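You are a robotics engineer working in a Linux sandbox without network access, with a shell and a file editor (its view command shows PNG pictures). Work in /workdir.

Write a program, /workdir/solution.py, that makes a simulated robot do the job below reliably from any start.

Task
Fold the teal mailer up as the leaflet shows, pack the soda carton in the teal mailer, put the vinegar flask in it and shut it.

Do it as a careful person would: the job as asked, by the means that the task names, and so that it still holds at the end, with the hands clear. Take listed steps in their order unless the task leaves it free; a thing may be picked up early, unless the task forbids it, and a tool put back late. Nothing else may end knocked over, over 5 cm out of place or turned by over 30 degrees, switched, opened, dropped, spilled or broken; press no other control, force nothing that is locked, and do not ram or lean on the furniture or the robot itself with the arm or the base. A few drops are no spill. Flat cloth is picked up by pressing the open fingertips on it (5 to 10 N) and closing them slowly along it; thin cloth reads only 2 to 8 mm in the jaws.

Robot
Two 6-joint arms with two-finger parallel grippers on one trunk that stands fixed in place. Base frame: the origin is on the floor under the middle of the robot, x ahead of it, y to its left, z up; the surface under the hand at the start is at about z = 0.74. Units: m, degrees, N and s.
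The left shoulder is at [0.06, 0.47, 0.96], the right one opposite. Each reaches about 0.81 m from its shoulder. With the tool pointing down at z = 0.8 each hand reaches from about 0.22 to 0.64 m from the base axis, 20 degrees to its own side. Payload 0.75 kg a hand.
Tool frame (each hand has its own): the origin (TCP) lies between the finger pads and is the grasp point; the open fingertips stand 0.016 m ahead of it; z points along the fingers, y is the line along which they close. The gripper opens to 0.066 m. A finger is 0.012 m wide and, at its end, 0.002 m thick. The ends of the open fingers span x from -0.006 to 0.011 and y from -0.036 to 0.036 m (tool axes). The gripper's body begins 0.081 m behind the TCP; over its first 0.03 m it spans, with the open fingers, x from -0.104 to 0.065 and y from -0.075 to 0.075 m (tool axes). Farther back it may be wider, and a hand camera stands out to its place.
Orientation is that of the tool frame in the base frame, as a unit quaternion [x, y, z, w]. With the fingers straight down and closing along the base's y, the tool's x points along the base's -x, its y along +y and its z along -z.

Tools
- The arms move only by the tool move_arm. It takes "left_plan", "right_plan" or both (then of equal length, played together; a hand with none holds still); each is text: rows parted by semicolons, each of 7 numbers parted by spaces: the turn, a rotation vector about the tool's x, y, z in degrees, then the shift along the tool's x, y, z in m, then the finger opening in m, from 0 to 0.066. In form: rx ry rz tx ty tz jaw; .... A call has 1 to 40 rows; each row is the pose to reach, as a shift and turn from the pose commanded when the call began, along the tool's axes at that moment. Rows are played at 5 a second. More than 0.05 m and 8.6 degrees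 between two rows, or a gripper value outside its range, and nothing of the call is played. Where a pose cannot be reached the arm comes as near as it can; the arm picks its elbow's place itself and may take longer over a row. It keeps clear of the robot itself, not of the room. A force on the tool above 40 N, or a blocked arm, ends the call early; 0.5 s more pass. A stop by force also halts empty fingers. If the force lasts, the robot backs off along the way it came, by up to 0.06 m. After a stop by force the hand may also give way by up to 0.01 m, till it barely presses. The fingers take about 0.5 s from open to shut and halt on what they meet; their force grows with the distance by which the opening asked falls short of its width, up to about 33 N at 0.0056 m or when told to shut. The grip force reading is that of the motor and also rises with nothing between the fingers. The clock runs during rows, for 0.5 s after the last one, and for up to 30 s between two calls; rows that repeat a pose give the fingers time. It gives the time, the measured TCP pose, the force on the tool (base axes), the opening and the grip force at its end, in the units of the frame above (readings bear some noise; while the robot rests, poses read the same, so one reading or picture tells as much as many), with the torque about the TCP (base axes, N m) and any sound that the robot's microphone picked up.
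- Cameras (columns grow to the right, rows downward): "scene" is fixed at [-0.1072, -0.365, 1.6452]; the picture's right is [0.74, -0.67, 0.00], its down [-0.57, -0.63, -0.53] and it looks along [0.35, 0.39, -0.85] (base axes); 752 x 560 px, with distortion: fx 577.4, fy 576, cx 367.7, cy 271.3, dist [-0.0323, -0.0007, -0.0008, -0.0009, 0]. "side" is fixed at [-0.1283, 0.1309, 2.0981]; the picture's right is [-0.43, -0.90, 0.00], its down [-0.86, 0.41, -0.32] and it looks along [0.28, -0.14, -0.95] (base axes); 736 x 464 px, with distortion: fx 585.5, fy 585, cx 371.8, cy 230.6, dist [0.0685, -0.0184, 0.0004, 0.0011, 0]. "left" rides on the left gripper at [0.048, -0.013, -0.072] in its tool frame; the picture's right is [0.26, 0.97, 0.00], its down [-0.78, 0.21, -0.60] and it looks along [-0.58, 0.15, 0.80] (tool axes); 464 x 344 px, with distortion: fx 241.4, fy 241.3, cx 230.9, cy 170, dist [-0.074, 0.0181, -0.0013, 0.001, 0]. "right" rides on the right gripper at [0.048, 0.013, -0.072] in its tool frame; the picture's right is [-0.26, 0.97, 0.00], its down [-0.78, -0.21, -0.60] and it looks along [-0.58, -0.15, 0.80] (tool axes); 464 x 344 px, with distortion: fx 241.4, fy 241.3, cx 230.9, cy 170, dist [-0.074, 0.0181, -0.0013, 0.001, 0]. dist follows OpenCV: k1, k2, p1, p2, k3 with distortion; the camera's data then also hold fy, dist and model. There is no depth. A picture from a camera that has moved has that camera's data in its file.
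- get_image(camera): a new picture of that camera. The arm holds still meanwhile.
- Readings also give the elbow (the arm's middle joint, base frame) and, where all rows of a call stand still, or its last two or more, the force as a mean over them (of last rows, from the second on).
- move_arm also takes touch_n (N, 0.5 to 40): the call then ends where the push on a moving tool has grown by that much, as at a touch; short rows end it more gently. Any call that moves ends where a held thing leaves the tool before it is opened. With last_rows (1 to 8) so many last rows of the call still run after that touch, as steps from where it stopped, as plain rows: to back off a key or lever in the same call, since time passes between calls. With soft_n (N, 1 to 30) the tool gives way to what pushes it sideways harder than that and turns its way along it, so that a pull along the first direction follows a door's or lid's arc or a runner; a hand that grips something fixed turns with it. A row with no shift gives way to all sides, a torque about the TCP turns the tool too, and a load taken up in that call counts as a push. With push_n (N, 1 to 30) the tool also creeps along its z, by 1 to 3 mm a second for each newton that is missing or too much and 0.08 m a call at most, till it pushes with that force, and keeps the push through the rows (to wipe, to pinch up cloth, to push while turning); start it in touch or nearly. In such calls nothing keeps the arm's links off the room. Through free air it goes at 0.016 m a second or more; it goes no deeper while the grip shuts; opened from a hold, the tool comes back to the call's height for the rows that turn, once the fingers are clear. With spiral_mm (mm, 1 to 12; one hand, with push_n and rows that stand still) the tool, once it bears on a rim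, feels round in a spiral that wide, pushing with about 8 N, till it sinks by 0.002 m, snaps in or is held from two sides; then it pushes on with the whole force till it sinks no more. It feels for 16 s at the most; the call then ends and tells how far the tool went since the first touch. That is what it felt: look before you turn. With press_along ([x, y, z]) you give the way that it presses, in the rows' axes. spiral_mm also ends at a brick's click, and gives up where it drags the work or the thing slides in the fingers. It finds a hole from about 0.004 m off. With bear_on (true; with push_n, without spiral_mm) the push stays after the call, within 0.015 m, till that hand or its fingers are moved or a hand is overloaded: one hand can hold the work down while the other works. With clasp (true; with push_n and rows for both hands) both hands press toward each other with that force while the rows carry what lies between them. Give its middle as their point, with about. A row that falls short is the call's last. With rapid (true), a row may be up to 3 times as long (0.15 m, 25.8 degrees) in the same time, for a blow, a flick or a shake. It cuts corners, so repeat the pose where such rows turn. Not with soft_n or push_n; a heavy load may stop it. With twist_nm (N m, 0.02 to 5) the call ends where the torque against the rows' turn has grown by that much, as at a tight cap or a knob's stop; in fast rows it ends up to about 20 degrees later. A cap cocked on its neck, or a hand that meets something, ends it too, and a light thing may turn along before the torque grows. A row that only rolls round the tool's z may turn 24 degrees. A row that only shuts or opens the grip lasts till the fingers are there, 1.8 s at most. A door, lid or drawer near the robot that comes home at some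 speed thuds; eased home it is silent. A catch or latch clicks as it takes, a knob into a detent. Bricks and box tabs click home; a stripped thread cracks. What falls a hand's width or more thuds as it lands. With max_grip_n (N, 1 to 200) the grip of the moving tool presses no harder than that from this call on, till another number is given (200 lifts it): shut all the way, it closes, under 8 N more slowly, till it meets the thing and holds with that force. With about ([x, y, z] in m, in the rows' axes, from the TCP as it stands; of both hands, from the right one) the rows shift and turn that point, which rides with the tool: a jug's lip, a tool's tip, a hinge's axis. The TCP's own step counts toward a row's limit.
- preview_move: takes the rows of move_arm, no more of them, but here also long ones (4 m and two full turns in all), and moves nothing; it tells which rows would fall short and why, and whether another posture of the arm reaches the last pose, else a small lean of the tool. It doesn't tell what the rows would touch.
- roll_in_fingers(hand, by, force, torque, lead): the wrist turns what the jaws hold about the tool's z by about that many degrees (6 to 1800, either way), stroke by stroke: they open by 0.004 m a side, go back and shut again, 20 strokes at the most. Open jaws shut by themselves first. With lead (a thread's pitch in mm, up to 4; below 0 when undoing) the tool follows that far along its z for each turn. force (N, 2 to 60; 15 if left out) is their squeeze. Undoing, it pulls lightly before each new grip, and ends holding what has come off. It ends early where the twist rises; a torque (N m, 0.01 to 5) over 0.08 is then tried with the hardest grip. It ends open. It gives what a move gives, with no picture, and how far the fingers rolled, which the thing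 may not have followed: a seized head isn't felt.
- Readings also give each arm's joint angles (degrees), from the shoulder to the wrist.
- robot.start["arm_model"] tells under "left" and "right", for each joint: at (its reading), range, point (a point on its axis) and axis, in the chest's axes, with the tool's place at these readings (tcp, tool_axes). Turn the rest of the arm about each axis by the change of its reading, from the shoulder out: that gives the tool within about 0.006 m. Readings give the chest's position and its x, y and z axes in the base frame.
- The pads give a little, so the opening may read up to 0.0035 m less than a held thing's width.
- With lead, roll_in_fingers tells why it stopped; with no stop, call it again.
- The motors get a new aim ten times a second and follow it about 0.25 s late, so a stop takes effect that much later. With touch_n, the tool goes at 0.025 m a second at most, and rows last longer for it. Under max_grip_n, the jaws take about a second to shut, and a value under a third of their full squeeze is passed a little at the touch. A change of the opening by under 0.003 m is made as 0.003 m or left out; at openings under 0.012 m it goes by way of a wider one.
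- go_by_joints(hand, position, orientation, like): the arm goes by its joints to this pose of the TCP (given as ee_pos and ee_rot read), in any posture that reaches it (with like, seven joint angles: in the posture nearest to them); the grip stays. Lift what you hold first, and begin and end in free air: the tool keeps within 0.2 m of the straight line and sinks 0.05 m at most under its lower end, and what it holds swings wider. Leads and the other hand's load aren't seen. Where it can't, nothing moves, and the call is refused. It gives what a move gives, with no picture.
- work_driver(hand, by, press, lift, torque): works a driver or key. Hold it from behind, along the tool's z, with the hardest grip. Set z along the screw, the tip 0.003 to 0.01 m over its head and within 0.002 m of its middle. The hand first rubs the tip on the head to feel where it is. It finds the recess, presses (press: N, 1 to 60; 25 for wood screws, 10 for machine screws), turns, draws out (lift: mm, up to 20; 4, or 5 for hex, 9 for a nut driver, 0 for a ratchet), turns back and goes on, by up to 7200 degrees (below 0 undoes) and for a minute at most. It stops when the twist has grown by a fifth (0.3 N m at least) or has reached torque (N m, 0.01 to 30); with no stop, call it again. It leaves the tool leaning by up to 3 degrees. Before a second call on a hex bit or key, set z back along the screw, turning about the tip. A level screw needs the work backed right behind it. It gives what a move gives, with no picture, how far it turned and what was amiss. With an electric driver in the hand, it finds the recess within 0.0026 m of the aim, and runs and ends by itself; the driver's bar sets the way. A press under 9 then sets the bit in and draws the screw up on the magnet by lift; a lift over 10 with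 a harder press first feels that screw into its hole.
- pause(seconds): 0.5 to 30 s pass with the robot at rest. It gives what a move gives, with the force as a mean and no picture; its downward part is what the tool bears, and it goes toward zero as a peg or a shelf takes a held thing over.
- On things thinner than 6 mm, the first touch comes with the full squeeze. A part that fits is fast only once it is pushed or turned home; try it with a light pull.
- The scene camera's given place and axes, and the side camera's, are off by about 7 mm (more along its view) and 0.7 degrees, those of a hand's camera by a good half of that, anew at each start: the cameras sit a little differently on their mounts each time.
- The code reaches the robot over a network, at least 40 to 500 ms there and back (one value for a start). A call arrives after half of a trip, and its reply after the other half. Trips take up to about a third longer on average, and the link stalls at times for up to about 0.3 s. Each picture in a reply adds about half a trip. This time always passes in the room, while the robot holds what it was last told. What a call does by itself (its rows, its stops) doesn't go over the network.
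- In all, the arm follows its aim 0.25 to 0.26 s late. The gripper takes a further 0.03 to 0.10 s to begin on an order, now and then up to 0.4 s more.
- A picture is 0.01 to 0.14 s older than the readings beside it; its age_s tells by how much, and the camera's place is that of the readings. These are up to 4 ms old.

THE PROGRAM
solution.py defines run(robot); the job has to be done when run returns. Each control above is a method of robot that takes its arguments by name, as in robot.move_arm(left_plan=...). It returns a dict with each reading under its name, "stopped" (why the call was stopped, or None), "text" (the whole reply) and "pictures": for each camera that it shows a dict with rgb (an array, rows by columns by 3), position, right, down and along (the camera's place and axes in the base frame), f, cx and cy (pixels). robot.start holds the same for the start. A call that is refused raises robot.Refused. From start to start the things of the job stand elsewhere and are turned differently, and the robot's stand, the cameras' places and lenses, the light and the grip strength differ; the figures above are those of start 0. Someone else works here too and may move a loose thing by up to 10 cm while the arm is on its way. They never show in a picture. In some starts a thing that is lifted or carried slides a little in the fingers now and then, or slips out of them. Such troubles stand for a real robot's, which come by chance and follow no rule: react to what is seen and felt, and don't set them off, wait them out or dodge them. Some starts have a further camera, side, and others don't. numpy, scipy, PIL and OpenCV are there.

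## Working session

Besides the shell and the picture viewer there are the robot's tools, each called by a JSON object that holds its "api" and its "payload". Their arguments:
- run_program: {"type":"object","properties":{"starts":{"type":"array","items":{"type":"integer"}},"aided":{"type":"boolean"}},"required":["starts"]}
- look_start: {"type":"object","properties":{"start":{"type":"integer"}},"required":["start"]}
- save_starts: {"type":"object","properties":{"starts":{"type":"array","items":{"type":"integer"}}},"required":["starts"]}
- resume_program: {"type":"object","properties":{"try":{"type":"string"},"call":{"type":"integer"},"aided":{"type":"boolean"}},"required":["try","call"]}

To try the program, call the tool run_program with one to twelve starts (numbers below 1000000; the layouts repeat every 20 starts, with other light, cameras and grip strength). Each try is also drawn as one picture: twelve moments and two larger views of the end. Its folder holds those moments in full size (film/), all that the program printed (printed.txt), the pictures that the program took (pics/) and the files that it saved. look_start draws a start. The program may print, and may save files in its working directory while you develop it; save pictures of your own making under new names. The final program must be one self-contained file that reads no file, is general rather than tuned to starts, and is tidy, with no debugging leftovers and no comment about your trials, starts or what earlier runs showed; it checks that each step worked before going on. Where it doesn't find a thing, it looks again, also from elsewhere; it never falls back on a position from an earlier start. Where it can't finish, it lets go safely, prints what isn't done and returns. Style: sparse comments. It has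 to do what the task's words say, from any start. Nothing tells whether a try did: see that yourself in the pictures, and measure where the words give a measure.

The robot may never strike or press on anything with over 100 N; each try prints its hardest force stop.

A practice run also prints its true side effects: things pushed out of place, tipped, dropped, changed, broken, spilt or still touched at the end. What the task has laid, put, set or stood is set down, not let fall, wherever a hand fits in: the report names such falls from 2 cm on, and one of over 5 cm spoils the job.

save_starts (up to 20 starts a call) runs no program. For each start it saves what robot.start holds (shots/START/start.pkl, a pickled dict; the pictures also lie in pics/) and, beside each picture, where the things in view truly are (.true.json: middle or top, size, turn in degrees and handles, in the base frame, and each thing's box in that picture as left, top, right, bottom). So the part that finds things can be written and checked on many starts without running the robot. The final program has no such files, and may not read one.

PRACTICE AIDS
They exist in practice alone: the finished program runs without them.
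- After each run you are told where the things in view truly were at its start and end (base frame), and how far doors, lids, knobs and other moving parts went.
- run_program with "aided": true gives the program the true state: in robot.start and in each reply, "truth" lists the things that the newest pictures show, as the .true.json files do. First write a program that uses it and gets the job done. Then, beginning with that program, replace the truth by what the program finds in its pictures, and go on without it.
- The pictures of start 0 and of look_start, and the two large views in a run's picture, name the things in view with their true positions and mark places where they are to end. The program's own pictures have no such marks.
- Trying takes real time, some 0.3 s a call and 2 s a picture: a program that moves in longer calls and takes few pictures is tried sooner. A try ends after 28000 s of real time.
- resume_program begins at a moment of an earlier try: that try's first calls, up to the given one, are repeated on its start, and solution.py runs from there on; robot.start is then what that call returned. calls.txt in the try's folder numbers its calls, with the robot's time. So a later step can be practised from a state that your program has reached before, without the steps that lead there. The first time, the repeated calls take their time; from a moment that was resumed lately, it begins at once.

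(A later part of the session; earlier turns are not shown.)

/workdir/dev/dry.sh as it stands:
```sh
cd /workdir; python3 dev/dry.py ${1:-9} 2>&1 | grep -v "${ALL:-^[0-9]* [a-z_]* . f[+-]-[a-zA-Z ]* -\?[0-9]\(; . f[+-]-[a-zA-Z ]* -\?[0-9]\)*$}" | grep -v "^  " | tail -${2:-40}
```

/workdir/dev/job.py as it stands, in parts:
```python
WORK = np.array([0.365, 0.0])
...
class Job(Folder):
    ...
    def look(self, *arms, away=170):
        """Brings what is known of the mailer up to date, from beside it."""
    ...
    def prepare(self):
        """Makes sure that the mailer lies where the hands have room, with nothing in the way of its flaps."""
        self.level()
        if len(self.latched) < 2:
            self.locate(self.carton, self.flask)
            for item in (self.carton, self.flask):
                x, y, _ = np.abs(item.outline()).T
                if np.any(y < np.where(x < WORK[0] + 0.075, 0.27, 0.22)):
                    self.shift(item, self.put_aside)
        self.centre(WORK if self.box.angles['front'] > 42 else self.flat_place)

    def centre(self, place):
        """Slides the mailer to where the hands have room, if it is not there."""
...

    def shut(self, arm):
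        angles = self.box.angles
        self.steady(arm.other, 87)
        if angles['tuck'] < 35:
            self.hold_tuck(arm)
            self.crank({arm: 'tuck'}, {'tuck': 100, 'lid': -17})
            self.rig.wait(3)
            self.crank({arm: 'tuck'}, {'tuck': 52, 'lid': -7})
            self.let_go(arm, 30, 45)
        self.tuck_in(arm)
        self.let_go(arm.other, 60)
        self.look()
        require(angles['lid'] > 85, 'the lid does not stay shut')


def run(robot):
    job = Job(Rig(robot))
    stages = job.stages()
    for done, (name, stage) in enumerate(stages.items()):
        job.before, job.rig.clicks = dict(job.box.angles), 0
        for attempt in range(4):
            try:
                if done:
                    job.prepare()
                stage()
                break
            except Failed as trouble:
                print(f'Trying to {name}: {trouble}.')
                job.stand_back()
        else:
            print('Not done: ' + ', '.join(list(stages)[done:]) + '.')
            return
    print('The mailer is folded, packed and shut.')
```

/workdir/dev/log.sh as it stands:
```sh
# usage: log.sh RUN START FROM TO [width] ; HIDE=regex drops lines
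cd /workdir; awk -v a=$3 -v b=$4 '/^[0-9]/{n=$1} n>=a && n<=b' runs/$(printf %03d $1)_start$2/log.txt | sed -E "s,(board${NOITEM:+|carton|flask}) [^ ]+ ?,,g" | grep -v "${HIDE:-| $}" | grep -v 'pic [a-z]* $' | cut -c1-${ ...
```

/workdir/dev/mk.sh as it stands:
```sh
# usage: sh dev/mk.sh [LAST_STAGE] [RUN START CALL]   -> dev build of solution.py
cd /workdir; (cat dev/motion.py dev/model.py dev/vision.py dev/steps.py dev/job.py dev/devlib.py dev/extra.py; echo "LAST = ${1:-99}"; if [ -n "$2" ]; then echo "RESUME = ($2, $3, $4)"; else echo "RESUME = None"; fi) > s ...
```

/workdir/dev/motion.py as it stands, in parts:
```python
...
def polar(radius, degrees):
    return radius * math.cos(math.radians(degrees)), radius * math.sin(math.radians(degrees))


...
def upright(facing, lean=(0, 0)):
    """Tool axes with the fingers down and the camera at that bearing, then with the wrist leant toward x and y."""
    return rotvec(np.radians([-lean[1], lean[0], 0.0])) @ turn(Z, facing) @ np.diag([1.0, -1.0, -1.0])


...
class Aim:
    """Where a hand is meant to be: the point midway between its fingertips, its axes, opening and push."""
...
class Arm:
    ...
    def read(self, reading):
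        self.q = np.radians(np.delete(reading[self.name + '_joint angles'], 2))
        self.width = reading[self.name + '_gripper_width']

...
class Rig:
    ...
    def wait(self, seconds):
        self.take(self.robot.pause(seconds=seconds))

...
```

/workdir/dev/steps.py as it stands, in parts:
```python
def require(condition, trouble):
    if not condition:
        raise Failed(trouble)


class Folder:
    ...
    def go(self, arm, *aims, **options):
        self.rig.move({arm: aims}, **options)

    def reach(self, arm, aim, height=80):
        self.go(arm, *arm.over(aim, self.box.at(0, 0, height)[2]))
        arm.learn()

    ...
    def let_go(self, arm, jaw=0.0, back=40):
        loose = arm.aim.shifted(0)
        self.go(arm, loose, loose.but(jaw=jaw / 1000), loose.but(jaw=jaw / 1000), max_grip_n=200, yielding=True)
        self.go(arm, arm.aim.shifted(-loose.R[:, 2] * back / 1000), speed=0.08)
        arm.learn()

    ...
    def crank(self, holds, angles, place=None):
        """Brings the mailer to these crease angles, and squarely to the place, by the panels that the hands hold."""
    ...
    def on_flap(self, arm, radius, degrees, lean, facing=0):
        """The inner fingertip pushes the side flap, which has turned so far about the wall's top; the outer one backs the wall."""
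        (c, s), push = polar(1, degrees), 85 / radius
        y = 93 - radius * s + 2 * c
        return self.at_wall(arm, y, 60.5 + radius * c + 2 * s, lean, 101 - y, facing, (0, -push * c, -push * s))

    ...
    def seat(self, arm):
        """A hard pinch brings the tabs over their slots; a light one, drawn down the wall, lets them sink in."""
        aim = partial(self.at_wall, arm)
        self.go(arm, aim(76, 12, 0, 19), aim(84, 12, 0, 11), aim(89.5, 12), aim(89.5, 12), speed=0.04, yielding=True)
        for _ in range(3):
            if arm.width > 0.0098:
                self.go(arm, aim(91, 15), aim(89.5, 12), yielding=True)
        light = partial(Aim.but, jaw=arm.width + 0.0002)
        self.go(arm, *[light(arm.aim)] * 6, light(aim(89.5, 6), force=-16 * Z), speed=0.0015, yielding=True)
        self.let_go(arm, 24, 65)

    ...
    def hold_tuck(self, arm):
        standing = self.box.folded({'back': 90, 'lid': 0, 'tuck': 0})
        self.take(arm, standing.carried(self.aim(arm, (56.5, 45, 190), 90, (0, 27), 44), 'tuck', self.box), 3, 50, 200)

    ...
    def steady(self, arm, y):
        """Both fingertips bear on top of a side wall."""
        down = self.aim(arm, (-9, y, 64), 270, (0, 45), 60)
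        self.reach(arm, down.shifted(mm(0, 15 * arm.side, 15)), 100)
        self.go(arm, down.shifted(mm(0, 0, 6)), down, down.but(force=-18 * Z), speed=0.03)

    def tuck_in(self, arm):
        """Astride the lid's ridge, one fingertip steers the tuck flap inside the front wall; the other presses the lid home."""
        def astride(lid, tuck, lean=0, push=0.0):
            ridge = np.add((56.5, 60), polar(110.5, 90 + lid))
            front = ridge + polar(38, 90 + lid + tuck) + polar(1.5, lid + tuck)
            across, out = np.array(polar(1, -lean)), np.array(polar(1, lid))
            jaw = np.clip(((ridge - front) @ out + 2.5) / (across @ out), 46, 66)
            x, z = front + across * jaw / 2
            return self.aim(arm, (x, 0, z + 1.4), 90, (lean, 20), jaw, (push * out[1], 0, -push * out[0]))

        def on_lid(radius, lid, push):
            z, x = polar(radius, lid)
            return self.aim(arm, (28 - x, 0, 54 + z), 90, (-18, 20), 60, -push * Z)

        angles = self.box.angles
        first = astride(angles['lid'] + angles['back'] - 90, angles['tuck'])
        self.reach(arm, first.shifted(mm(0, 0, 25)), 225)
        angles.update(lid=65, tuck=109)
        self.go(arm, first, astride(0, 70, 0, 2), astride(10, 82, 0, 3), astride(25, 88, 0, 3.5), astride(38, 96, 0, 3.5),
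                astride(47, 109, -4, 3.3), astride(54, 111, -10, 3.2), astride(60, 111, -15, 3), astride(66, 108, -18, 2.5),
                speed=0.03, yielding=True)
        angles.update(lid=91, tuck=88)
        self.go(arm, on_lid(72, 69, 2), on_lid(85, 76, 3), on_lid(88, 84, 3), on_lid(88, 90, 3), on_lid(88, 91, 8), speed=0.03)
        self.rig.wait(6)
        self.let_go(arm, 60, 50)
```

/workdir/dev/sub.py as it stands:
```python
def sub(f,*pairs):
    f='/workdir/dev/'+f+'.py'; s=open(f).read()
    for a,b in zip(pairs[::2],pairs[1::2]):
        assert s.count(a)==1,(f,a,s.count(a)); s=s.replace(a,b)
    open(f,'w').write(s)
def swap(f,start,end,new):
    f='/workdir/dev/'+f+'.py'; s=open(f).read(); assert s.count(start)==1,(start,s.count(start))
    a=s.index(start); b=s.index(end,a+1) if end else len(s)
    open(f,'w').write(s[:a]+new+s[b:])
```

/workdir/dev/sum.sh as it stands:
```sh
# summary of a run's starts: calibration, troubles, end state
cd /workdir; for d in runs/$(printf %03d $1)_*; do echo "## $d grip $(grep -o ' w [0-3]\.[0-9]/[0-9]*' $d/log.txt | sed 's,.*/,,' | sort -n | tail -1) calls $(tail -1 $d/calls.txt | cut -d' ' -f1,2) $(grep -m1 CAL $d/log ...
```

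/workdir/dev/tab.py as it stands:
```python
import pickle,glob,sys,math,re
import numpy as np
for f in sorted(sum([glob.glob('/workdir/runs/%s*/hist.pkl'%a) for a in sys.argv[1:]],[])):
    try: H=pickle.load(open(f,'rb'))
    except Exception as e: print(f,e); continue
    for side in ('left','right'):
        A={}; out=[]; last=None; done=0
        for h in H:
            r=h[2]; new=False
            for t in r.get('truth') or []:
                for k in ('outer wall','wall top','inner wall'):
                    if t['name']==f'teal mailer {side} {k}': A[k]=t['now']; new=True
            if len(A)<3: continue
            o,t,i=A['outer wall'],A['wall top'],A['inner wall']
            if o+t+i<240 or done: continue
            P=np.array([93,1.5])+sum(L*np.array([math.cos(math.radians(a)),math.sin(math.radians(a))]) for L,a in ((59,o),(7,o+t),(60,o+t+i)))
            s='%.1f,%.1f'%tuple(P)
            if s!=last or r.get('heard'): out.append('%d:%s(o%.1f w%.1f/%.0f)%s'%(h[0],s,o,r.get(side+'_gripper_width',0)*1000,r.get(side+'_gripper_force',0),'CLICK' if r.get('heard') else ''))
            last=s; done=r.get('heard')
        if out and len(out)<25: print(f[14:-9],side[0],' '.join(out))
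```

{"api": "run_program", "payload": {"starts": [3,7,1,4,10,2], "aided": true}}

```text
start 3: the program ran to its end; ended at 1140 s after 449 calls; force stops 0; side effects: none; picture: runs/054_start3/film.png
truly, at the start (base frame, m): teal mailer middle [0.342, 0.08, 0.75], turned -90.0 degrees; soda carton middle [0.439, 0.368, 0.764], turned 65.0 degrees; teal mailer inside top [0.346, 0.08, 0.752], turned -90.0 degrees; vinegar flask middle [0.309, -0.242, 0.761], turned 150.0 degrees; teal mailer left back ear middle [0.427, 0.195, 0.75], turned to 0.0 degrees (shut 90.0, open 0.0); teal mailer left inner wall middle [0.342, 0.268, 0.75], turned to -0.0 degrees (shut 90.0, open 0.0); teal mailer left wall top middle [0.342, 0.236, 0.75], turned to -0.0 degrees (shut 90.0, open 0.0); teal mailer left lid wing middle [0.513, 0.184, 0.75], turned to 0.0 degrees (shut 90.0, open 0.0); teal mailer left outer wall middle [0.342, 0.203, 0.75], turned to 0.0 degrees (shut 90.0, open 0.0); teal mailer right front ear middle [0.257, -0.035, 0.75], turned to -0.0 degrees (shut 90.0, open 0.0); teal mailer right wall top middle [0.342, -0.076, 0.75], turned to -0.0 degrees (shut 90.0, open 0.0); teal mailer right outer wall middle [0.342, -0.043, 0.75], turned to 0.0 degrees (shut 90.0, open 0.0); teal mailer right inner wall middle [0.342, -0.108, 0.75], turned to -0.0 degrees (shut 90.0, open 0.0); teal mailer left front ear middle [0.257, 0.195, 0.75], turned to -0.0 degrees (shut 90.0, open 0.0); teal mailer back wall middle [0.428, 0.08, 0.75], turned to -0.0 degrees (shut 90.0, open 0.0); teal mailer lid middle [0.512, 0.08, 0.75], turned to -0.0 degrees (shut 90.0, open 0.0)
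truly, at the end (base frame, m): teal mailer middle [0.374, 0.012, 0.75], turned -96.0 degrees; soda carton middle [0.386, 0.044, 0.767], turned -5.0 degrees; teal mailer inside top [0.378, 0.012, 0.752], turned -96.0 degrees; vinegar flask middle [0.37, -0.023, 0.764], turned -6.0 degrees; teal mailer right lid wing middle [0.363, -0.067, 0.823], turned to 93.8 degrees (shut 90.0, open 0.0); teal mailer right wall top middle [0.364, -0.077, 0.81], turned to 89.0 degrees (shut 90.0, open 0.0); teal mailer tuck flap middle [0.313, 0.019, 0.874], turned to 26.1 degrees (shut 90.0, open 0.0); teal mailer right front ear middle [0.333, -0.074, 0.778], turned to 89.5 degrees (shut 90.0, open 0.0); teal mailer right inner wall middle [0.365, -0.074, 0.781], turned to 90.3 degrees (shut 90.0, open 0.0); teal mailer right outer wall middle [0.364, -0.081, 0.78], turned to 89.5 degrees (shut 90.0, open 0.0); teal mailer lid middle [0.384, 0.011, 0.84], turned to 55.0 degrees (shut 90.0, open 0.0); teal mailer right back ear middle [0.395, -0.081, 0.778], turned to 89.5 degrees (shut 90.0, open 0.0); teal mailer front wall middle [0.318, 0.018, 0.78], turned to 90.6 degrees (shut 90.0, open 0.0); teal mailer back wall middle [0.43, 0.006, 0.78], turned to 91.0 degrees (shut 90.0, open 0.0); teal mailer left lid wing middle [0.38, 0.093, 0.823], turned to 92.7 degrees (shut 90.0, open 0.0); teal mailer left wall top middle [0.384, 0.102, 0.81], turned to 82.3 degrees (shut 90.0, open 0.0)
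truly, parts that move: teal mailer left back ear turns from 90 (shut) to 0 (open) degrees: 0 at the start, 0 to 168.3 on the way, 89.5 at the end; teal mailer left inner wall turns from 90 (shut) to 0 (open) degrees: -0 at the start, -0 to 109.7 on the way, 97.2 at the end; teal mailer left wall top turns from 90 (shut) to 0 (open) degrees: -0 at the start, -0.2 to 97.9 on the way, 82.3 at the end; teal mailer left lid wing turns from 90 (shut) to 0 (open) degrees: 0 at the start, -0.3 to 169.6 on the way, 92.7 at the end; teal mailer left outer wall turns from 90 (shut) to 0 (open) degrees: 0 at the start, -0.4 to 90.3 on the way, 89.6 at the end; teal mailer right front ear turns from 90 (shut) to 0 (open) degrees: -0 at the start, -22.1 to 170.5 on the way, 89.5 at the end; teal mailer right wall top turns from 90 (shut) to 0 (open) degrees: -0 at the start, -0.1 to 98.2 on the way, 89 at the end; teal mailer right outer wall turns from 90 (shut) to 0 (open) degrees: 0 at the start, -2.6 to 90.4 on the way, 89.5 at the end
Trying to shut the mailer: the lid does not stay shut.
Trying to shut the mailer: the left hand missed its hold.
Trying to shut the mailer: the right hand missed its hold.
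Trying to shut the mailer: the right hand missed its hold.
Not done: shut the mailer.

start 7: the program ran to its end; ended at 964 s after 403 calls; force stops 0; side effects: none; picture: runs/054_start7/film.png
truly, at the start (base frame, m): teal mailer middle [0.292, -0.07, 0.75], turned -90.0 degrees; soda carton middle [0.382, 0.296, 0.764], turned -177.0 degrees; teal mailer inside top [0.296, -0.07, 0.752], turned -90.0 degrees; vinegar flask middle [0.409, -0.375, 0.761], turned 122.0 degrees; teal mailer left outer wall middle [0.292, 0.053, 0.75], turned to 0.0 degrees (shut 90.0, open 0.0); teal mailer left wall top middle [0.292, 0.086, 0.75], turned to -0.0 degrees (shut 90.0, open 0.0); teal mailer left inner wall middle [0.292, 0.118, 0.75], turned to -0.0 degrees (shut 90.0, open 0.0); teal mailer left front ear middle [0.207, 0.045, 0.75], turned to -0.0 degrees (shut 90.0, open 0.0); teal mailer left back ear middle [0.377, 0.045, 0.75], turned to 0.0 degrees (shut 90.0, open 0.0); teal mailer right outer wall middle [0.292, -0.193, 0.75], turned to 0.0 degrees (shut 90.0, open 0.0); teal mailer right wall top middle [0.292, -0.226, 0.75], turned to -0.0 degrees (shut 90.0, open 0.0); teal mailer right back ear middle [0.377, -0.185, 0.75], turned to 0.0 degrees (shut 90.0, open 0.0); teal mailer right inner wall middle [0.292, -0.258, 0.75], turned to -0.0 degrees (shut 90.0, open 0.0); teal mailer right front ear middle [0.207, -0.185, 0.75], turned to -0.0 degrees (shut 90.0, open 0.0); teal mailer back wall middle [0.378, -0.07, 0.75], turned to -0.0 degrees (shut 90.0, open 0.0); teal mailer front wall middle [0.206, -0.07, 0.75], turned to 0.0 degrees (shut 90.0, open 0.0)
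truly, at the end (base frame, m): teal mailer middle [0.354, 0.004, 0.75], turned -91.0 degrees; soda carton middle [0.359, 0.036, 0.767], turned 179.0 degrees; teal mailer inside top [0.358, 0.004, 0.752], turned -91.0 degrees; vinegar flask middle [0.357, -0.03, 0.764], turned 180.0 degrees; teal mailer left wall top middle [0.356, 0.094, 0.81], turned to 82.7 degrees (shut 90.0, open 0.0); teal mailer right wall top middle [0.352, -0.086, 0.809], turned to 91.1 degrees (shut 90.0, open 0.0); teal mailer left outer wall middle [0.356, 0.097, 0.78], turned to 89.6 degrees (shut 90.0, open 0.0); teal mailer right outer wall middle [0.352, -0.09, 0.78], turned to 89.5 degrees (shut 90.0, open 0.0); teal mailer right front ear middle [0.32, -0.086, 0.779], turned to 89.5 degrees (shut 90.0, open 0.0); teal mailer left front ear middle [0.324, 0.095, 0.779], turned to 89.5 degrees (shut 90.0, open 0.0); teal mailer left inner wall middle [0.356, 0.09, 0.781], turned to 96.6 degrees (shut 90.0, open 0.0); teal mailer left lid wing middle [0.356, 0.085, 0.786], turned to 91.5 degrees (shut 90.0, open 0.0); teal mailer right inner wall middle [0.352, -0.083, 0.78], turned to 88.2 degrees (shut 90.0, open 0.0); teal mailer right lid wing middle [0.353, -0.077, 0.786], turned to 93.4 degrees (shut 90.0, open 0.0); teal mailer left back ear middle [0.387, 0.093, 0.778], turned to 89.5 degrees (shut 90.0, open 0.0); cleaning kit board middle [0.37, -0.07, 0.744], turned -90.0 degrees
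truly, parts that move: teal mailer left outer wall turns from 90 (shut) to 0 (open) degrees: 0 at the start, -0.8 to 90.5 on the way, 89.6 at the end; teal mailer left wall top turns from 90 (shut) to 0 (open) degrees: -0 at the start, -0.2 to 93.5 on the way, 82.7 at the end; teal mailer left inner wall turns from 90 (shut) to 0 (open) degrees: -0 at the start, -0 to 110.1 on the way, 96.6 at the end; teal mailer left front ear turns from 90 (shut) to 0 (open) degrees: -0 at the start, -22.3 to 170.6 on the way, 89.5 at the end; teal mailer left back ear turns from 90 (shut) to 0 (open) degrees: 0 at the start, 0 to 169.2 on the way, 89.5 at the end; teal mailer right outer wall turns from 90 (shut) to 0 (open) degrees: 0 at the start, -2.1 to 90.4 on the way, 89.5 at the end; teal mailer right wall top turns from 90 (shut) to 0 (open) degrees: -0 at the start, -0.2 to 98 on the way, 91.1 at the end; teal mailer right back ear turns from 90 (shut) to 0 (open) degrees: 0 at the start, 0 to 167.4 on the way, 89.5 at the end
The mailer is folded, packed and shut.

start 1: the program ran to its end; ended at 1114 s after 433 calls; force stops 0; side effects: none; picture: runs/054_start1/film.png
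truly, at the start (base frame, m): teal mailer middle [0.342, 0.03, 0.75], turned -90.0 degrees; soda carton middle [0.341, 0.353, 0.764], turned -56.0 degrees; teal mailer inside top [0.346, 0.03, 0.752], turned -90.0 degrees; vinegar flask middle [0.408, -0.262, 0.761], turned -134.0 degrees; teal mailer left wall top middle [0.342, 0.186, 0.75], turned to -0.0 degrees (shut 90.0, open 0.0); teal mailer left inner wall middle [0.342, 0.218, 0.75], turned to -0.0 degrees (shut 90.0, open 0.0); teal mailer left outer wall middle [0.342, 0.153, 0.75], turned to 0.0 degrees (shut 90.0, open 0.0); teal mailer left back ear middle [0.427, 0.145, 0.75], turned to 0.0 degrees (shut 90.0, open 0.0); teal mailer left front ear middle [0.257, 0.145, 0.75], turned to -0.0 degrees (shut 90.0, open 0.0); teal mailer left lid wing middle [0.513, 0.134, 0.75], turned to 0.0 degrees (shut 90.0, open 0.0); teal mailer right front ear middle [0.257, -0.085, 0.75], turned to -0.0 degrees (shut 90.0, open 0.0); teal mailer right outer wall middle [0.342, -0.093, 0.75], turned to 0.0 degrees (shut 90.0, open 0.0); teal mailer back wall middle [0.428, 0.03, 0.75], turned to -0.0 degrees (shut 90.0, open 0.0); teal mailer front wall middle [0.256, 0.03, 0.75], turned to 0.0 degrees (shut 90.0, open 0.0); cleaning kit board middle [0.42, 0.03, 0.744], turned -90.0 degrees; teal mailer right wall top middle [0.342, -0.126, 0.75], turned to -0.0 degrees (shut 90.0, open 0.0)
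truly, at the end (base frame, m): teal mailer middle [0.359, -0.003, 0.75], turned -94.0 degrees; soda carton middle [0.367, 0.029, 0.767], turned 176.0 degrees; vinegar flask middle [0.36, -0.037, 0.764], turned -4.0 degrees; teal mailer left wall top middle [0.366, 0.086, 0.81], turned to 80.3 degrees (shut 90.0, open 0.0); teal mailer right wall top middle [0.352, -0.093, 0.81], turned to 83.0 degrees (shut 90.0, open 0.0); teal mailer left front ear middle [0.334, 0.089, 0.779], turned to 89.5 degrees (shut 90.0, open 0.0); teal mailer left outer wall middle [0.366, 0.09, 0.78], turned to 89.6 degrees (shut 90.0, open 0.0); teal mailer right outer wall middle [0.352, -0.097, 0.78], turned to 89.6 degrees (shut 90.0, open 0.0); teal mailer right front ear middle [0.32, -0.091, 0.779], turned to 89.5 degrees (shut 90.0, open 0.0); teal mailer left inner wall middle [0.365, 0.083, 0.782], turned to 98.9 degrees (shut 90.0, open 0.0); teal mailer left lid wing middle [0.365, 0.077, 0.786], turned to 92.5 degrees (shut 90.0, open 0.0); teal mailer right inner wall middle [0.353, -0.09, 0.781], turned to 96.2 degrees (shut 90.0, open 0.0); teal mailer right lid wing middle [0.354, -0.084, 0.786], turned to 94.0 degrees (shut 90.0, open 0.0); teal mailer left back ear middle [0.396, 0.084, 0.778], turned to 89.5 degrees (shut 90.0, open 0.0); teal mailer lid middle [0.359, -0.004, 0.807], turned to 91.3 degrees (shut 90.0, open 0.0); teal mailer front wall middle [0.302, 0.001, 0.78], turned to 89.3 degrees (shut 90.0, open 0.0)
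truly, parts that move: teal mailer left wall top turns from 90 (shut) to 0 (open) degrees: -0 at the start, -0.2 to 97.7 on the way, 80.3 at the end; teal mailer left inner wall turns from 90 (shut) to 0 (open) degrees: -0 at the start, -0 to 109.3 on the way, 98.9 at the end; teal mailer left outer wall turns from 90 (shut) to 0 (open) degrees: 0 at the start, -2.4 to 90.5 on the way, 89.6 at the end; teal mailer left back ear turns from 90 (shut) to 0 (open) degrees: 0 at the start, 0 to 169.1 on the way, 89.5 at the end; teal mailer left front ear turns from 90 (shut) to 0 (open) degrees: -0 at the start, -19.7 to 169.8 on the way, 89.5 at the end; teal mailer left lid wing turns from 90 (shut) to 0 (open) degrees: 0 at the start, 0 to 167.9 on the way, 92.5 at the end; teal mailer right front ear turns from 90 (shut) to 0 (open) degrees: -0 at the start, -19.7 to 172 on the way, 89.5 at the end; teal mailer right outer wall turns from 90 (shut) to 0 (open) degrees: 0 at the start, -2 to 90.4 on the way, 89.6 at the end
Trying to pack the soda carton: the left hand missed its hold.
The mailer is folded, packed and shut.

start 4: the program ran to its end; ended at 1110 s after 433 calls; force stops 1, the hardest at 40 N; side effects: none; picture: runs/054_start4/film.png
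truly, at the start (base frame, m): teal mailer middle [0.342, 0.03, 0.75], turned -90.0 degrees; soda carton middle [0.285, 0.327, 0.764], turned -69.0 degrees; teal mailer inside top [0.346, 0.03, 0.752], turned -90.0 degrees; vinegar flask middle [0.438, -0.312, 0.761], turned 46.0 degrees; teal mailer right outer wall middle [0.342, -0.093, 0.75], turned to 0.0 degrees (shut 90.0, open 0.0); teal mailer right wall top middle [0.342, -0.126, 0.75], turned to -0.0 degrees (shut 90.0, open 0.0); teal mailer left outer wall middle [0.342, 0.153, 0.75], turned to 0.0 degrees (shut 90.0, open 0.0); teal mailer left wall top middle [0.342, 0.186, 0.75], turned to -0.0 degrees (shut 90.0, open 0.0); teal mailer left front ear middle [0.257, 0.145, 0.75], turned to -0.0 degrees (shut 90.0, open 0.0); teal mailer right inner wall middle [0.342, -0.158, 0.75], turned to -0.0 degrees (shut 90.0, open 0.0); teal mailer right front ear middle [0.257, -0.085, 0.75], turned to -0.0 degrees (shut 90.0, open 0.0); teal mailer left inner wall middle [0.342, 0.218, 0.75], turned to -0.0 degrees (shut 90.0, open 0.0); teal mailer right back ear middle [0.427, -0.085, 0.75], turned to 0.0 degrees (shut 90.0, open 0.0); teal mailer left back ear middle [0.427, 0.145, 0.75], turned to 0.0 degrees (shut 90.0, open 0.0); teal mailer front wall middle [0.256, 0.03, 0.75], turned to 0.0 degrees (shut 90.0, open 0.0); teal mailer back wall middle [0.428, 0.03, 0.75], turned to -0.0 degrees (shut 90.0, open 0.0)
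truly, at the end (base frame, m): teal mailer middle [0.35, 0.003, 0.75], turned -89.0 degrees; soda carton middle [0.356, 0.035, 0.767], turned -179.0 degrees; teal mailer inside top [0.354, 0.003, 0.752], turned -89.0 degrees; vinegar flask middle [0.357, -0.031, 0.764], turned -179.0 degrees; teal mailer left wall top middle [0.348, 0.093, 0.81], turned to 83.0 degrees (shut 90.0, open 0.0); teal mailer right wall top middle [0.351, -0.087, 0.81], turned to 80.8 degrees (shut 90.0, open 0.0); teal mailer left outer wall middle [0.348, 0.097, 0.78], turned to 89.6 degrees (shut 90.0, open 0.0); teal mailer left front ear middle [0.316, 0.093, 0.779], turned to 89.5 degrees (shut 90.0, open 0.0); teal mailer right outer wall middle [0.351, -0.09, 0.78], turned to 89.6 degrees (shut 90.0, open 0.0); teal mailer left inner wall middle [0.348, 0.09, 0.781], turned to 96.3 degrees (shut 90.0, open 0.0); teal mailer left lid wing middle [0.349, 0.084, 0.786], turned to 93.2 degrees (shut 90.0, open 0.0); teal mailer right front ear middle [0.319, -0.088, 0.779], turned to 89.5 degrees (shut 90.0, open 0.0); teal mailer right inner wall middle [0.351, -0.083, 0.782], turned to 98.4 degrees (shut 90.0, open 0.0); teal mailer right lid wing middle [0.352, -0.078, 0.786], turned to 92.9 degrees (shut 90.0, open 0.0); teal mailer left back ear middle [0.379, 0.094, 0.778], turned to 89.5 degrees (shut 90.0, open 0.0); teal mailer right back ear middle [0.382, -0.086, 0.778], turned to 89.5 degrees (shut 90.0, open 0.0)
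truly, parts that move: teal mailer right outer wall turns from 90 (shut) to 0 (open) degrees: 0 at the start, -2.3 to 90.6 on the way, 89.6 at the end; teal mailer right wall top turns from 90 (shut) to 0 (open) degrees: -0 at the start, -0.2 to 98.1 on the way, 80.8 at the end; teal mailer left outer wall turns from 90 (shut) to 0 (open) degrees: 0 at the start, -1.7 to 90.5 on the way, 89.6 at the end; teal mailer left wall top turns from 90 (shut) to 0 (open) degrees: -0 at the start, -0.2 to 97.2 on the way, 83 at the end; teal mailer left front ear turns from 90 (shut) to 0 (open) degrees: -0 at the start, -24.2 to 170.8 on the way, 89.5 at the end; teal mailer right inner wall turns from 90 (shut) to 0 (open) degrees: -0 at the start, -0 to 109 on the way, 98.4 at the end; teal mailer right front ear turns from 90 (shut) to 0 (open) degrees: -0 at the start, -24.2 to 172 on the way, 89.5 at the end; teal mailer left inner wall turns from 90 (shut) to 0 (open) degrees: -0 at the start, -0 to 109.5 on the way, 96.3 at the end
Trying to roll in the right wall: a move ended early: stopped in row 5 (right hand): the force on the tool passed its limit at 40 N (the readings are from after
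The mailer is folded, packed and shut.

start 10: the program ran to its end; ended at 1002 s after 422 calls; force stops 0; side effects: none; picture: runs/054_start10/film.png
truly, at the start (base frame, m): teal mailer middle [0.292, 0.03, 0.75], turned -90.0 degrees; soda carton middle [0.418, 0.327, 0.764], turned 179.0 degrees; teal mailer inside top [0.296, 0.03, 0.752], turned -90.0 degrees; vinegar flask middle [0.392, -0.289, 0.761], turned 32.0 degrees; teal mailer left outer wall middle [0.292, 0.153, 0.75], turned to 0.0 degrees (shut 90.0, open 0.0); teal mailer left wall top middle [0.292, 0.186, 0.75], turned to -0.0 degrees (shut 90.0, open 0.0); teal mailer left inner wall middle [0.292, 0.218, 0.75], turned to -0.0 degrees (shut 90.0, open 0.0); teal mailer left back ear middle [0.377, 0.145, 0.75], turned to 0.0 degrees (shut 90.0, open 0.0); teal mailer left front ear middle [0.207, 0.145, 0.75], turned to -0.0 degrees (shut 90.0, open 0.0); teal mailer right wall top middle [0.292, -0.126, 0.75], turned to -0.0 degrees (shut 90.0, open 0.0); teal mailer right outer wall middle [0.292, -0.093, 0.75], turned to 0.0 degrees (shut 90.0, open 0.0); teal mailer right inner wall middle [0.292, -0.158, 0.75], turned to -0.0 degrees (shut 90.0, open 0.0); teal mailer right front ear middle [0.207, -0.085, 0.75], turned to -0.0 degrees (shut 90.0, open 0.0); teal mailer back wall middle [0.378, 0.03, 0.75], turned to -0.0 degrees (shut 90.0, open 0.0); teal mailer left lid wing middle [0.463, 0.133, 0.75], turned to 0.0 degrees (shut 90.0, open 0.0); cleaning kit board middle [0.37, 0.03, 0.744], turned -90.0 degrees
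truly, at the end (base frame, m): teal mailer middle [0.354, -0.006, 0.75], turned -90.0 degrees; soda carton middle [0.358, 0.025, 0.767], turned 178.0 degrees; vinegar flask middle [0.359, -0.039, 0.764], turned 180.0 degrees; teal mailer left wall top middle [0.354, 0.084, 0.81], turned to 82.4 degrees (shut 90.0, open 0.0); teal mailer right wall top middle [0.353, -0.096, 0.81], turned to 90.3 degrees (shut 90.0, open 0.0); teal mailer left outer wall middle [0.354, 0.088, 0.78], turned to 89.6 degrees (shut 90.0, open 0.0); teal mailer left front ear middle [0.322, 0.084, 0.779], turned to 89.5 degrees (shut 90.0, open 0.0); teal mailer right outer wall middle [0.353, -0.1, 0.78], turned to 89.5 degrees (shut 90.0, open 0.0); teal mailer left inner wall middle [0.354, 0.08, 0.781], turned to 96.8 degrees (shut 90.0, open 0.0); teal mailer right front ear middle [0.321, -0.096, 0.779], turned to 89.5 degrees (shut 90.0, open 0.0); teal mailer left lid wing middle [0.355, 0.075, 0.786], turned to 92.4 degrees (shut 90.0, open 0.0); teal mailer right inner wall middle [0.353, -0.092, 0.78], turned to 89.0 degrees (shut 90.0, open 0.0); teal mailer right lid wing middle [0.353, -0.086, 0.786], turned to 94.5 degrees (shut 90.0, open 0.0); teal mailer left back ear middle [0.385, 0.084, 0.778], turned to 89.5 degrees (shut 90.0, open 0.0); teal mailer lid middle [0.354, -0.006, 0.807], turned to 91.1 degrees (shut 90.0, open 0.0); cleaning kit board middle [0.37, 0.03, 0.744], turned -90.0 degrees
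truly, parts that move: teal mailer left outer wall turns from 90 (shut) to 0 (open) degrees: 0 at the start, -1.6 to 90.5 on the way, 89.6 at the end; teal mailer left wall top turns from 90 (shut) to 0 (open) degrees: -0 at the start, -0.2 to 97.8 on the way, 82.4 at the end; teal mailer left inner wall turns from 90 (shut) to 0 (open) degrees: -0 at the start, -0 to 109 on the way, 96.8 at the end; teal mailer left back ear turns from 90 (shut) to 0 (open) degrees: 0 at the start, 0 to 170.3 on the way, 89.5 at the end; teal mailer left front ear turns from 90 (shut) to 0 (open) degrees: -0 at the start, -23.9 to 170.9 on the way, 89.5 at the end; teal mailer right wall top turns from 90 (shut) to 0 (open) degrees: -0 at the start, -0.2 to 98.8 on the way, 90.3 at the end; teal mailer right outer wall turns from 90 (shut) to 0 (open) degrees: 0 at the start, -2.2 to 90.5 on the way, 89.5 at the end; teal mailer right inner wall turns from 90 (shut) to 0 (open) degrees: -0 at the start, -0 to 109.9 on the way, 89 at the end
The mailer is folded, packed and shut.

start 2: the program ran to its end; ended at 990 s after 419 calls; force stops 1, the hardest at 40 N; side effects: none; picture: runs/054_start2/film.png
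truly, at the start (base frame, m): teal mailer middle [0.342, -0.02, 0.75], turned -90.0 degrees; soda carton middle [0.39, 0.328, 0.764], turned -5.0 degrees; teal mailer inside top [0.346, -0.02, 0.752], turned -90.0 degrees; vinegar flask middle [0.429, -0.343, 0.761], turned -8.0 degrees; teal mailer right wall top middle [0.342, -0.176, 0.75], turned to -0.0 degrees (shut 90.0, open 0.0); teal mailer right inner wall middle [0.342, -0.208, 0.75], turned to -0.0 degrees (shut 90.0, open 0.0); teal mailer right outer wall middle [0.342, -0.143, 0.75], turned to 0.0 degrees (shut 90.0, open 0.0); teal mailer right back ear middle [0.427, -0.135, 0.75], turned to 0.0 degrees (shut 90.0, open 0.0); teal mailer right front ear middle [0.257, -0.135, 0.75], turned to -0.0 degrees (shut 90.0, open 0.0); teal mailer left wall top middle [0.342, 0.136, 0.75], turned to -0.0 degrees (shut 90.0, open 0.0); teal mailer left inner wall middle [0.342, 0.168, 0.75], turned to -0.0 degrees (shut 90.0, open 0.0); teal mailer right lid wing middle [0.513, -0.124, 0.75], turned to 0.0 degrees (shut 90.0, open 0.0); teal mailer left outer wall middle [0.342, 0.103, 0.75], turned to 0.0 degrees (shut 90.0, open 0.0); teal mailer left front ear middle [0.257, 0.095, 0.75], turned to -0.0 degrees (shut 90.0, open 0.0); teal mailer back wall middle [0.428, -0.02, 0.75], turned to -0.0 degrees (shut 90.0, open 0.0); cleaning kit board middle [0.42, -0.02, 0.744], turned -90.0 degrees
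truly, at the end (base frame, m): teal mailer middle [0.362, 0.004, 0.75], turned -90.0 degrees; soda carton middle [0.366, 0.037, 0.767], turned 0.0 degrees; teal mailer inside top [0.366, 0.004, 0.752], turned -90.0 degrees; vinegar flask middle [0.364, -0.032, 0.764], turned -1.0 degrees; teal mailer left wall top middle [0.362, 0.094, 0.81], turned to 82.1 degrees (shut 90.0, open 0.0); teal mailer right wall top middle [0.361, -0.087, 0.81], turned to 83.9 degrees (shut 90.0, open 0.0); teal mailer left outer wall middle [0.362, 0.097, 0.78], turned to 89.6 degrees (shut 90.0, open 0.0); teal mailer right outer wall middle [0.361, -0.09, 0.78], turned to 89.6 degrees (shut 90.0, open 0.0); teal mailer left front ear middle [0.331, 0.094, 0.779], turned to 89.5 degrees (shut 90.0, open 0.0); teal mailer right front ear middle [0.329, -0.086, 0.779], turned to 89.5 degrees (shut 90.0, open 0.0); teal mailer left inner wall middle [0.362, 0.09, 0.781], turned to 97.1 degrees (shut 90.0, open 0.0); teal mailer left lid wing middle [0.363, 0.085, 0.786], turned to 92.2 degrees (shut 90.0, open 0.0); teal mailer right inner wall middle [0.361, -0.083, 0.781], turned to 95.4 degrees (shut 90.0, open 0.0); teal mailer right lid wing middle [0.362, -0.077, 0.786], turned to 93.3 degrees (shut 90.0, open 0.0); teal mailer left back ear middle [0.393, 0.094, 0.778], turned to 89.5 degrees (shut 90.0, open 0.0); teal mailer right back ear middle [0.392, -0.087, 0.778], turned to 89.5 degrees (shut 90.0, open 0.0)
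truly, parts that move: teal mailer right wall top turns from 90 (shut) to 0 (open) degrees: -0 at the start, -0.2 to 98 on the way, 83.9 at the end; teal mailer right inner wall turns from 90 (shut) to 0 (open) degrees: -0 at the start, -0 to 109.1 on the way, 95.4 at the end; teal mailer right outer wall turns from 90 (shut) to 0 (open) degrees: 0 at the start, -2 to 90.7 on the way, 89.6 at the end; teal mailer right back ear turns from 90 (shut) to 0 (open) degrees: 0 at the start, 0 to 170.9 on the way, 89.5 at the end; teal mailer right front ear turns from 90 (shut) to 0 (open) degrees: -0 at the start, -27.6 to 172 on the way, 89.5 at the end; teal mailer left wall top turns from 90 (shut) to 0 (open) degrees: -0 at the start, -0 to 97.6 on the way, 82.1 at the end; teal mailer left inner wall turns from 90 (shut) to 0 (open) degrees: -0 at the start, -0 to 109.3 on the way, 97.1 at the end; teal mailer right lid wing turns from 90 (shut) to 0 (open) degrees: 0 at the start, 0 to 172 on the way, 93.3 at the end
Trying to roll in the right wall: a move ended early: stopped in row 6 (right hand): the force on the tool passed its limit at 40 N (the readings are from after
The mailer is folded, packed and shut.
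```

```bash
cd /workdir
mkdir -p keep/054; cp dev/motion.py dev/model.py dev/vision.py dev/steps.py dev/job.py keep/054/; sh dev/sum.sh 54 | cut -c1-90; python3 dev/tab.py 054 | sed 's/(o[0-9.]* /(/g' | cut -c5-200; grep -h '^== 12' runs/054_start*/log.txt | cut -c1-60 | tr '\n' ';'
```

```text
## runs/054_start1 grip 34 calls 433 1114.2 err [3.4 3.6 0.3] 0.5 ag 3369 0.88 min 0.77
  307 pack the soda carton: the left hand missed its hold.
## runs/054_start10 grip 33 calls 422 1002.3 err [2.  1.3 0.3] 0.4 ag 3467 0.87 min 0.75
## runs/054_start2 grip 24 calls 419 990.2 err [-2.2 -0.1  0.5] -0.2 ag 3581 0.77 min 0.63
  260 roll in the right wall:  row 6 (right hand): the force on the tool passed its limit 
## runs/054_start3 grip 34 calls 449 1140.2 err [-1.4 -0.4  0.6] -0.3 ag 3367 0.84 min 0.7
  412 shut the mailer: the lid does not stay shut.
  423 shut the mailer: the left hand missed its hold.
  434 shut the mailer: the right hand missed its hold.
  445 shut the mailer: the right hand missed its hold.
  449 Not done: shut the mailer.
## runs/054_start4 grip 34 calls 433 1109.8 err [12.4 -1.3 -0.4] -0.0 ag 3306 0.82 min 0.7
  275 roll in the right wall:  row 5 (right hand): the force on the tool passed its limit 
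## runs/054_start7 grip 34 calls 403 963.8 err [4.1 5.7 0.3] 1.2 ag 3313 0.86 min 0.75
start1 l 216:66.2,3.4(w27.5/1) 218:86.6,2.8(w8.6/33) 219:86.6,2.7(w8.5/33) 220:85.3,2.3(w24.5/0) 221:85.2,2.0(w24.5/0) 223:85.3,2.0(w60.0/0) 224:85.3,1.7(w59.6/0)CLICK
start1 r 288:66.1,3.5(w25.2/4) 289:66.0,3.5(w25.3/3) 290:86.5,2.8(w8.4/19) 291:86.5,1.4(w9.2/5)CLICK
start10 l 216:66.1,3.5(w27.6/3) 218:86.5,2.8(w9.2/31) 219:86.5,2.5(w9.0/31) 220:86.1,2.0(w23.9/0) 221:85.3,1.9(w23.9/0) 224:85.2,1.5(w60.3/0)CLICK
start10 r 288:66.0,3.5(w26.2/3) 290:86.5,2.9(w8.3/24) 291:86.5,1.7(w9.2/6)CLICK
start2 l 194:66.2,3.4(w26.7/1) 196:86.5,2.8(w8.9/20) 197:86.5,1.6(w8.6/23)CLICK
start2 r 290:66.0,3.5(w26.4/2) 292:86.5,2.8(w8.9/14) 293:86.5,1.4(w9.6/0)CLICK
start3 l 217:66.0,3.5(w27.6/1) 219:86.5,2.8(w9.3/33) 220:86.5,1.7(w9.9/3)CLICK
start3 r 283:64.2,4.1(w27.3/1) 284:64.1,4.2(w27.3/1) 285:86.6,2.8(w8.1/33) 286:86.5,1.7(w8.7/15)CLICK
start4 l 203:66.4,3.4(w27.6/2) 205:86.5,2.8(w8.8/33) 206:86.5,2.7(w8.4/33) 207:85.3,2.3(w24.4/0) 208:85.3,2.2(w24.4/0) 209:84.4,2.2(w65.6/0) 210:85.3,2.1(w59.6/0) 211:85.2,1.3(w59.2/0)CLICK
start4 r 305:66.0,3.5(w26.8/1) 306:65.8,3.5(w26.8/0) 307:86.5,2.8(w8.0/30) 308:86.5,1.6(w8.8/16)CLICK
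start7 l 203:67.6,3.4(w27.0/2) 205:86.5,2.9(w8.9/32) 206:86.5,2.7(w8.5/32) 207:85.2,2.5(w23.7/0) 208:85.2,2.4(w23.7/0) 209:84.5,2.4(w64.0/0) 210:85.3,2.3(w61.1/0) 211:85.4,1.4(w60.7/0)CLICK
start7 r 275:64.8,3.9(w26.6/1) 276:64.7,4.0(w26.6/2) 277:86.5,2.8(w8.1/25) 278:86.5,1.7(w8.9/15)CLICK
== 12 shut the mailer after call 412 t 1043.5;== 12 shut the mailer after call 401 t 935.7;== 12 shut the mailer after call 398 t 923.2;== 12 shut the mailer after call 391 t 993.1;== 12 shut the mailer after call 412 t 1039.8;== 12 shut the mailer after call 382 t 897.6;
```

```bash
cd /workdir; export NOITEM=1; echo S2; HIDE=xx sh dev/log.sh 54 2 253 262 140; echo S4; HIDE=xx sh dev/log.sh 54 4 271 276 140; echo S1; NOITEM= HIDE=xx sh dev/log.sh 54 1 303 308 140;  NOITEM= sh dev/log.sh 54 1 309 332 140 | grep "grip\|SPOT"; echo S3; HIDE=xx sh dev/log.sh 54 3 391 412 140
```

```text
S2
253 grip l -15,90,35 e 1,-1,0 F 3,-3,4 w 8.6/23 | Li 98 box 368,-4,1.5
254 bear l -15,90,35 e 2,-1,0 F 0,0,6 w 8.6/23 | 
255 look r -20,-170,115 e -1,0,1 F -5,-4,0 w 66.0/0 | 
256 LOOK r 366,-2,0.8 err -1.8,1.5,-0.6 ag 245 0.97 Ro 17(16) Rt -3(-0) Ri 4(0) 1s
257 reach r -19,-228,12 e -1,0,0 F 0,-1,5 w 0.0/16 | 
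258 sweep_wall r -19,-83,99 e 3,-2,1 F -5,-10,2 w 0.0/16 | Ri 8 Rt 10 Ro 90 Rfe 90 Rbe 90 box 367,-3,0.0
259 sweep_wall r -19,-88,52 e 0,7,12 F -8,-10,20 w 24.8/0 | Rt 68 Ri 11 box 366,-3,0.0
260 roll_wall r -19,-84,12 e 10,12,53 F 4,6,3 w 31.4/2 | Rt 75 Ri 9 Rfe 101 Ro 91 Rbe 99 FRONT 90 box 370,1,1.0
260   !! stopped : stopped in row 6 (right hand): the force on the tool passed its limit at 40 N (the readings are from after the stop); the
Trying to roll in the right wall: a move ended early: stopped in row 6 (right hand): the force on the tool passed its limit at 40 N (the rea
261 let_go l -12,95,35 e 1,0,0 F -4,4,2 w 28.7/0 | Li 97 Rt 74 Ri 8 Rfe 93 Ro 90 Rbe 92 box 372,3,2.0
262 let_go l -19,94,89 e 0,1,0 F 0,0,-6 w 28.7/0 | Rfe 92
S4
271 LOOK r 366,-0,0.3 err 12.9,-0.4,-0.5 ag 259 0.98 Ro 17(17) Rt -9(0) Ri 10(0) 1s
272 reach r -19,-228,12 e 0,0,0 F -3,-1,4 w 0.0/26 | Ro 16
273 sweep_wall r -19,-83,99 e 1,-4,-3 F -5,-10,1 w 0.0/26 | Ri 7 Rt 9 Ro 90 Rfe 90 Rbe 90 box 351,-1,-0.5
274 sweep_wall r -19,-88,52 e -1,6,12 F -9,-7,21 w 26.4/0 | Rt 68 Ri 10
275 roll_wall r -19,-84,12 e 4,9,53 F 4,6,0 w 35.2/1 | Rt 72 Ri 9 Rfe 96 Ro 91 Rbe 94 box 354,2,0.5
275   !! stopped : stopped in row 5 (right hand): the force on the tool passed its limit at 40 N (the readings are from after the stop); the
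Trying to roll in the right wall: a move ended early: stopped in row 5 (right hand): the force on the tool passed its limit at 40 N (the rea
276 let_go l -14,91,35 e 1,1,-2 F 0,-2,1 w 28.4/0 | Li 96 Rfe 92 Ro 90 Rbe 91
S1
303 pick l -31,369,84 e 1,-1,1 F 1,0,4 w 66.0/0 | 
304 SPOT soda 340,357,124 like 1.73 err -1,4,0
305 pick l -24,359,67 e -2,2,0 F -7,5,2 w 66.0/0 | 
306 pick l -24,359,7 e -1,-2,0 F 1,0,3 w 66.0/0 | carton 348,282,764/-55/0
307 grip l -24,359,7 e -2,-1,-2 F 2,-1,1 w 0.0/25 | 
Trying to pack the soda carton: the left hand missed its hold.
308 let_go l -26,358,5 e 0,0,-1 F 0,2,2 w 0.0/26 | 
317 SPOT soda 348,287,126 like 1.64 err -1,5,0
320 SPOT soda 349,286,126 like 1.69 err -0,4,0
S3
391 LOOK lr 365,-3,-2.3 err -1.5,-0.2,-0.2 ag 347 0.98 Lw 96(93) Lt 84(81) Rw 100(94) Rt 84(81) 0s
== 12 shut the mailer after call 391 t 993.1
392 reach r -8,-102,79 e 1,0,-2 F 2,0,4 w 59.8/0 | 
393 steady r -9,-87,64 e 0,0,1 F -2,-2,17 w 59.8/0 | 
394 reach l 75,68,234 e 0,-1,-1 F -13,9,-4 w 44.3/0 | 
395 take l 70,45,189 e 0,0,-1 F 2,-2,4 w 44.3/0 | 
396 grip l 70,45,189 e 0,0,-4 F -6,5,1 w 1.9/33 | TUCK 0
397 crank l 71,45,168 e -1,-1,4 F 0,-1,7 w 1.9/33 | TUCK 94 LID -10 BACK 88 box 369,-1,-3.5
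399 crank l 58,45,183 e -1,-1,-1 F -1,-1,0 w 1.9/33 | TUCK 49 LID -4 BACK 90 box 369,-1,-3.0
400 let_go l 58,45,183 e -1,-1,0 F 0,-2,-4 w 29.8/0 | TUCK 48
401 let_go l 30,65,212 e 2,1,-1 F 6,-7,-4 w 29.8/0 | 
402 reach l 69,0,224 e 0,2,-1 F -4,4,0 w 45.0/0 | 
403 tuck_in l -22,0,78 e 4,-2,5 F 1,-4,5 w 56.7/2 | TUCK 111 LID 60 BACK 91
404 tuck_in l -60,0,52 e 5,0,4 F -1,5,15 w 61.4/3 | TUCK 44 FRONT 91 LID 87 Lw 92
406 let_go l -60,0,52 e 5,0,5 F 0,4,10 w 60.8/1 | TUCK 38
407 let_go l -75,17,97 e 2,-2,0 F 4,-10,-3 w 60.5/0 | TUCK 48 LID 66
408 let_go r -9,-87,64 e 1,0,0 F -3,-4,4 w 59.8/0 | TUCK 49 LID 65 box 369,-0,-3.0
409 let_go r -9,-115,92 e -1,0,-1 F 6,4,-7 w 59.8/0 | 
410 look l -20,170,115 e 0,1,2 F 5,-6,-3 w 63.5/0 | box 371,4,-6.5
410 look r -20,-170,115 e 1,-1,2 F 7,6,-2 w 65.7/0 | 
411 pic box 373,6,-6.5
412 LOOK lr 371,6,-6.5 err -1.6,-0.4,0.0 ag 514 0.69 LID 53(65) TUCK 52(49) Lw 96(92) Lt 84(81) Rw 100(94) Rt 84(81) 6s
Trying to shut the mailer: the lid does not stay shut.
```

```bash
cd /workdir; grep -h "tuck_in l -22" runs/05[04]_start*/log.txt | cut -d' ' -f5-20 | cut -c1-70; python3 - <<'E'
exec(open('dev/sub.py').read())
sub('steps',"lean, 101 - y, facing","lean, 109 - y, facing",
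"""        light = partial(Aim.but, jaw=arm.width + 0.0002)
        self.go(arm, *[light(arm.aim)] * 6, light(aim(89.5, 6), force=-16 * Z), speed=0.0015, yielding=True)
""","""        self.go(arm, arm.aim, *[aim(85.2, 12, 0, 8.6)] * 6, aim(85.2, 6, 0, 8.6, force=-16 * Z), speed=0.0015, yielding=True)
""",
"def astride(lid, tuck, lean=0, push=0.0):","def astride(lid, tuck, lean=0, push=0.0, radius=38):","polar(38, 90 + lid + tuck)","polar(radius, 90 + lid + tuck)",
"""astride(66, 108, -18, 2.5),
                speed=0.03""","""astride(66, 108, -18, 3),
                astride(74, 104, -18, 3, 30), speed=0.03""",
"        self.let_go(arm, 60, 50)\n","        self.let_go(arm, 60, 110)\n",
"    def tuck_in(self, arm):","""    def reopen(self, arm):
        \"\"\"Pushes a half-shut lid back by the tuck flap's edge, so far that it stays upright.\"\"\"
        def aim(lid, gap=0):
            x, z = np.add(polar(110.5, 90 + lid), polar(53, 90 + lid + angles['tuck']))
            return self.aim(arm, (47 + x - gap, 25, 36 + z), 90, (-5, 25))

        angles = self.box.angles
        self.reach(arm, aim(angles['lid'], 20), 160)
        way = [aim(lid) for lid in np.linspace(angles['lid'], -42, 7)]
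        angles['lid'] = -5
        self.go(arm, *way, aim(-5, 20), speed=0.06)

    def tuck_in(self, arm):""")
swap('job',"    def shut(self","def run(","""    def shut(self, arm):
        angles = self.box.angles
        if angles['lid'] < 86:
            self.steady(arm.other, 87)
            if angles['lid'] > 15:
                self.reopen(arm)
            self.look(arm)
            if angles['tuck'] < 42:
                self.hold_tuck(arm)
                self.crank({arm: 'tuck'}, {'tuck': 100, 'lid': -17})
                self.rig.wait(3)
                self.crank({arm: 'tuck'}, {'tuck': 52, 'lid': -7})
                self.let_go(arm, 30, 45)
            self.tuck_in(arm)
            self.let_go(arm.other, 60)
            self.look()
        require(angles['lid'] >= 86, 'the lid does not stay shut')


""")
sub('job',"        self.centre(WORK if","        if self.box.angles['lid'] < 15:\n            self.centre(WORK if")
E
sh dev/mk.sh;  sh dev/dry.sh 7 4; sh dev/mk.sh 99 54 3 412
```

```text
e 3,0,2 F -1,-1,7 w 58.7/2 | TUCK 108 Rw 112 LID 63 Rbe 90 Lw
e 3,1,2 F 1,-2,5 w 58.6/1 | TUCK 108 LID 64 BACK 91
e 5,1,4 F 0,1,8 w 58.7/2 | TUCK 114 Rw 108 LID 60 FRONT 90 BACK
e 0,-1,2 F -1,-1,5 w 58.7/0 | TUCK 107 Rw 106 LID 65 BACK 91
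e 4,-2,5 F 1,-4,5 w 56.7/2 | TUCK 111 LID 60 BACK 91
e 6,-1,7 F -1,0,8 w 56.8/3 | TUCK 116 Rw 99 LID 58 BACK 91 box
e 2,0,3 F 0,0,7 w 58.5/2 | TUCK 110 Rw 115 LID 63 box 355,2,-2.5
220 steady r rail-wingR 7; r f+-outerR 2; r f+-topR -1; r f+-innerR -1; r f--outerR 2; r f--topR -1; r f--innerR -1
298 crank left JOINTS q5min 16 q3min 61 margins [115.  34.  48.  37.  55. 105.]
The mailer is folded, packed and shut.
dry ok 1026 s 311 calls
```

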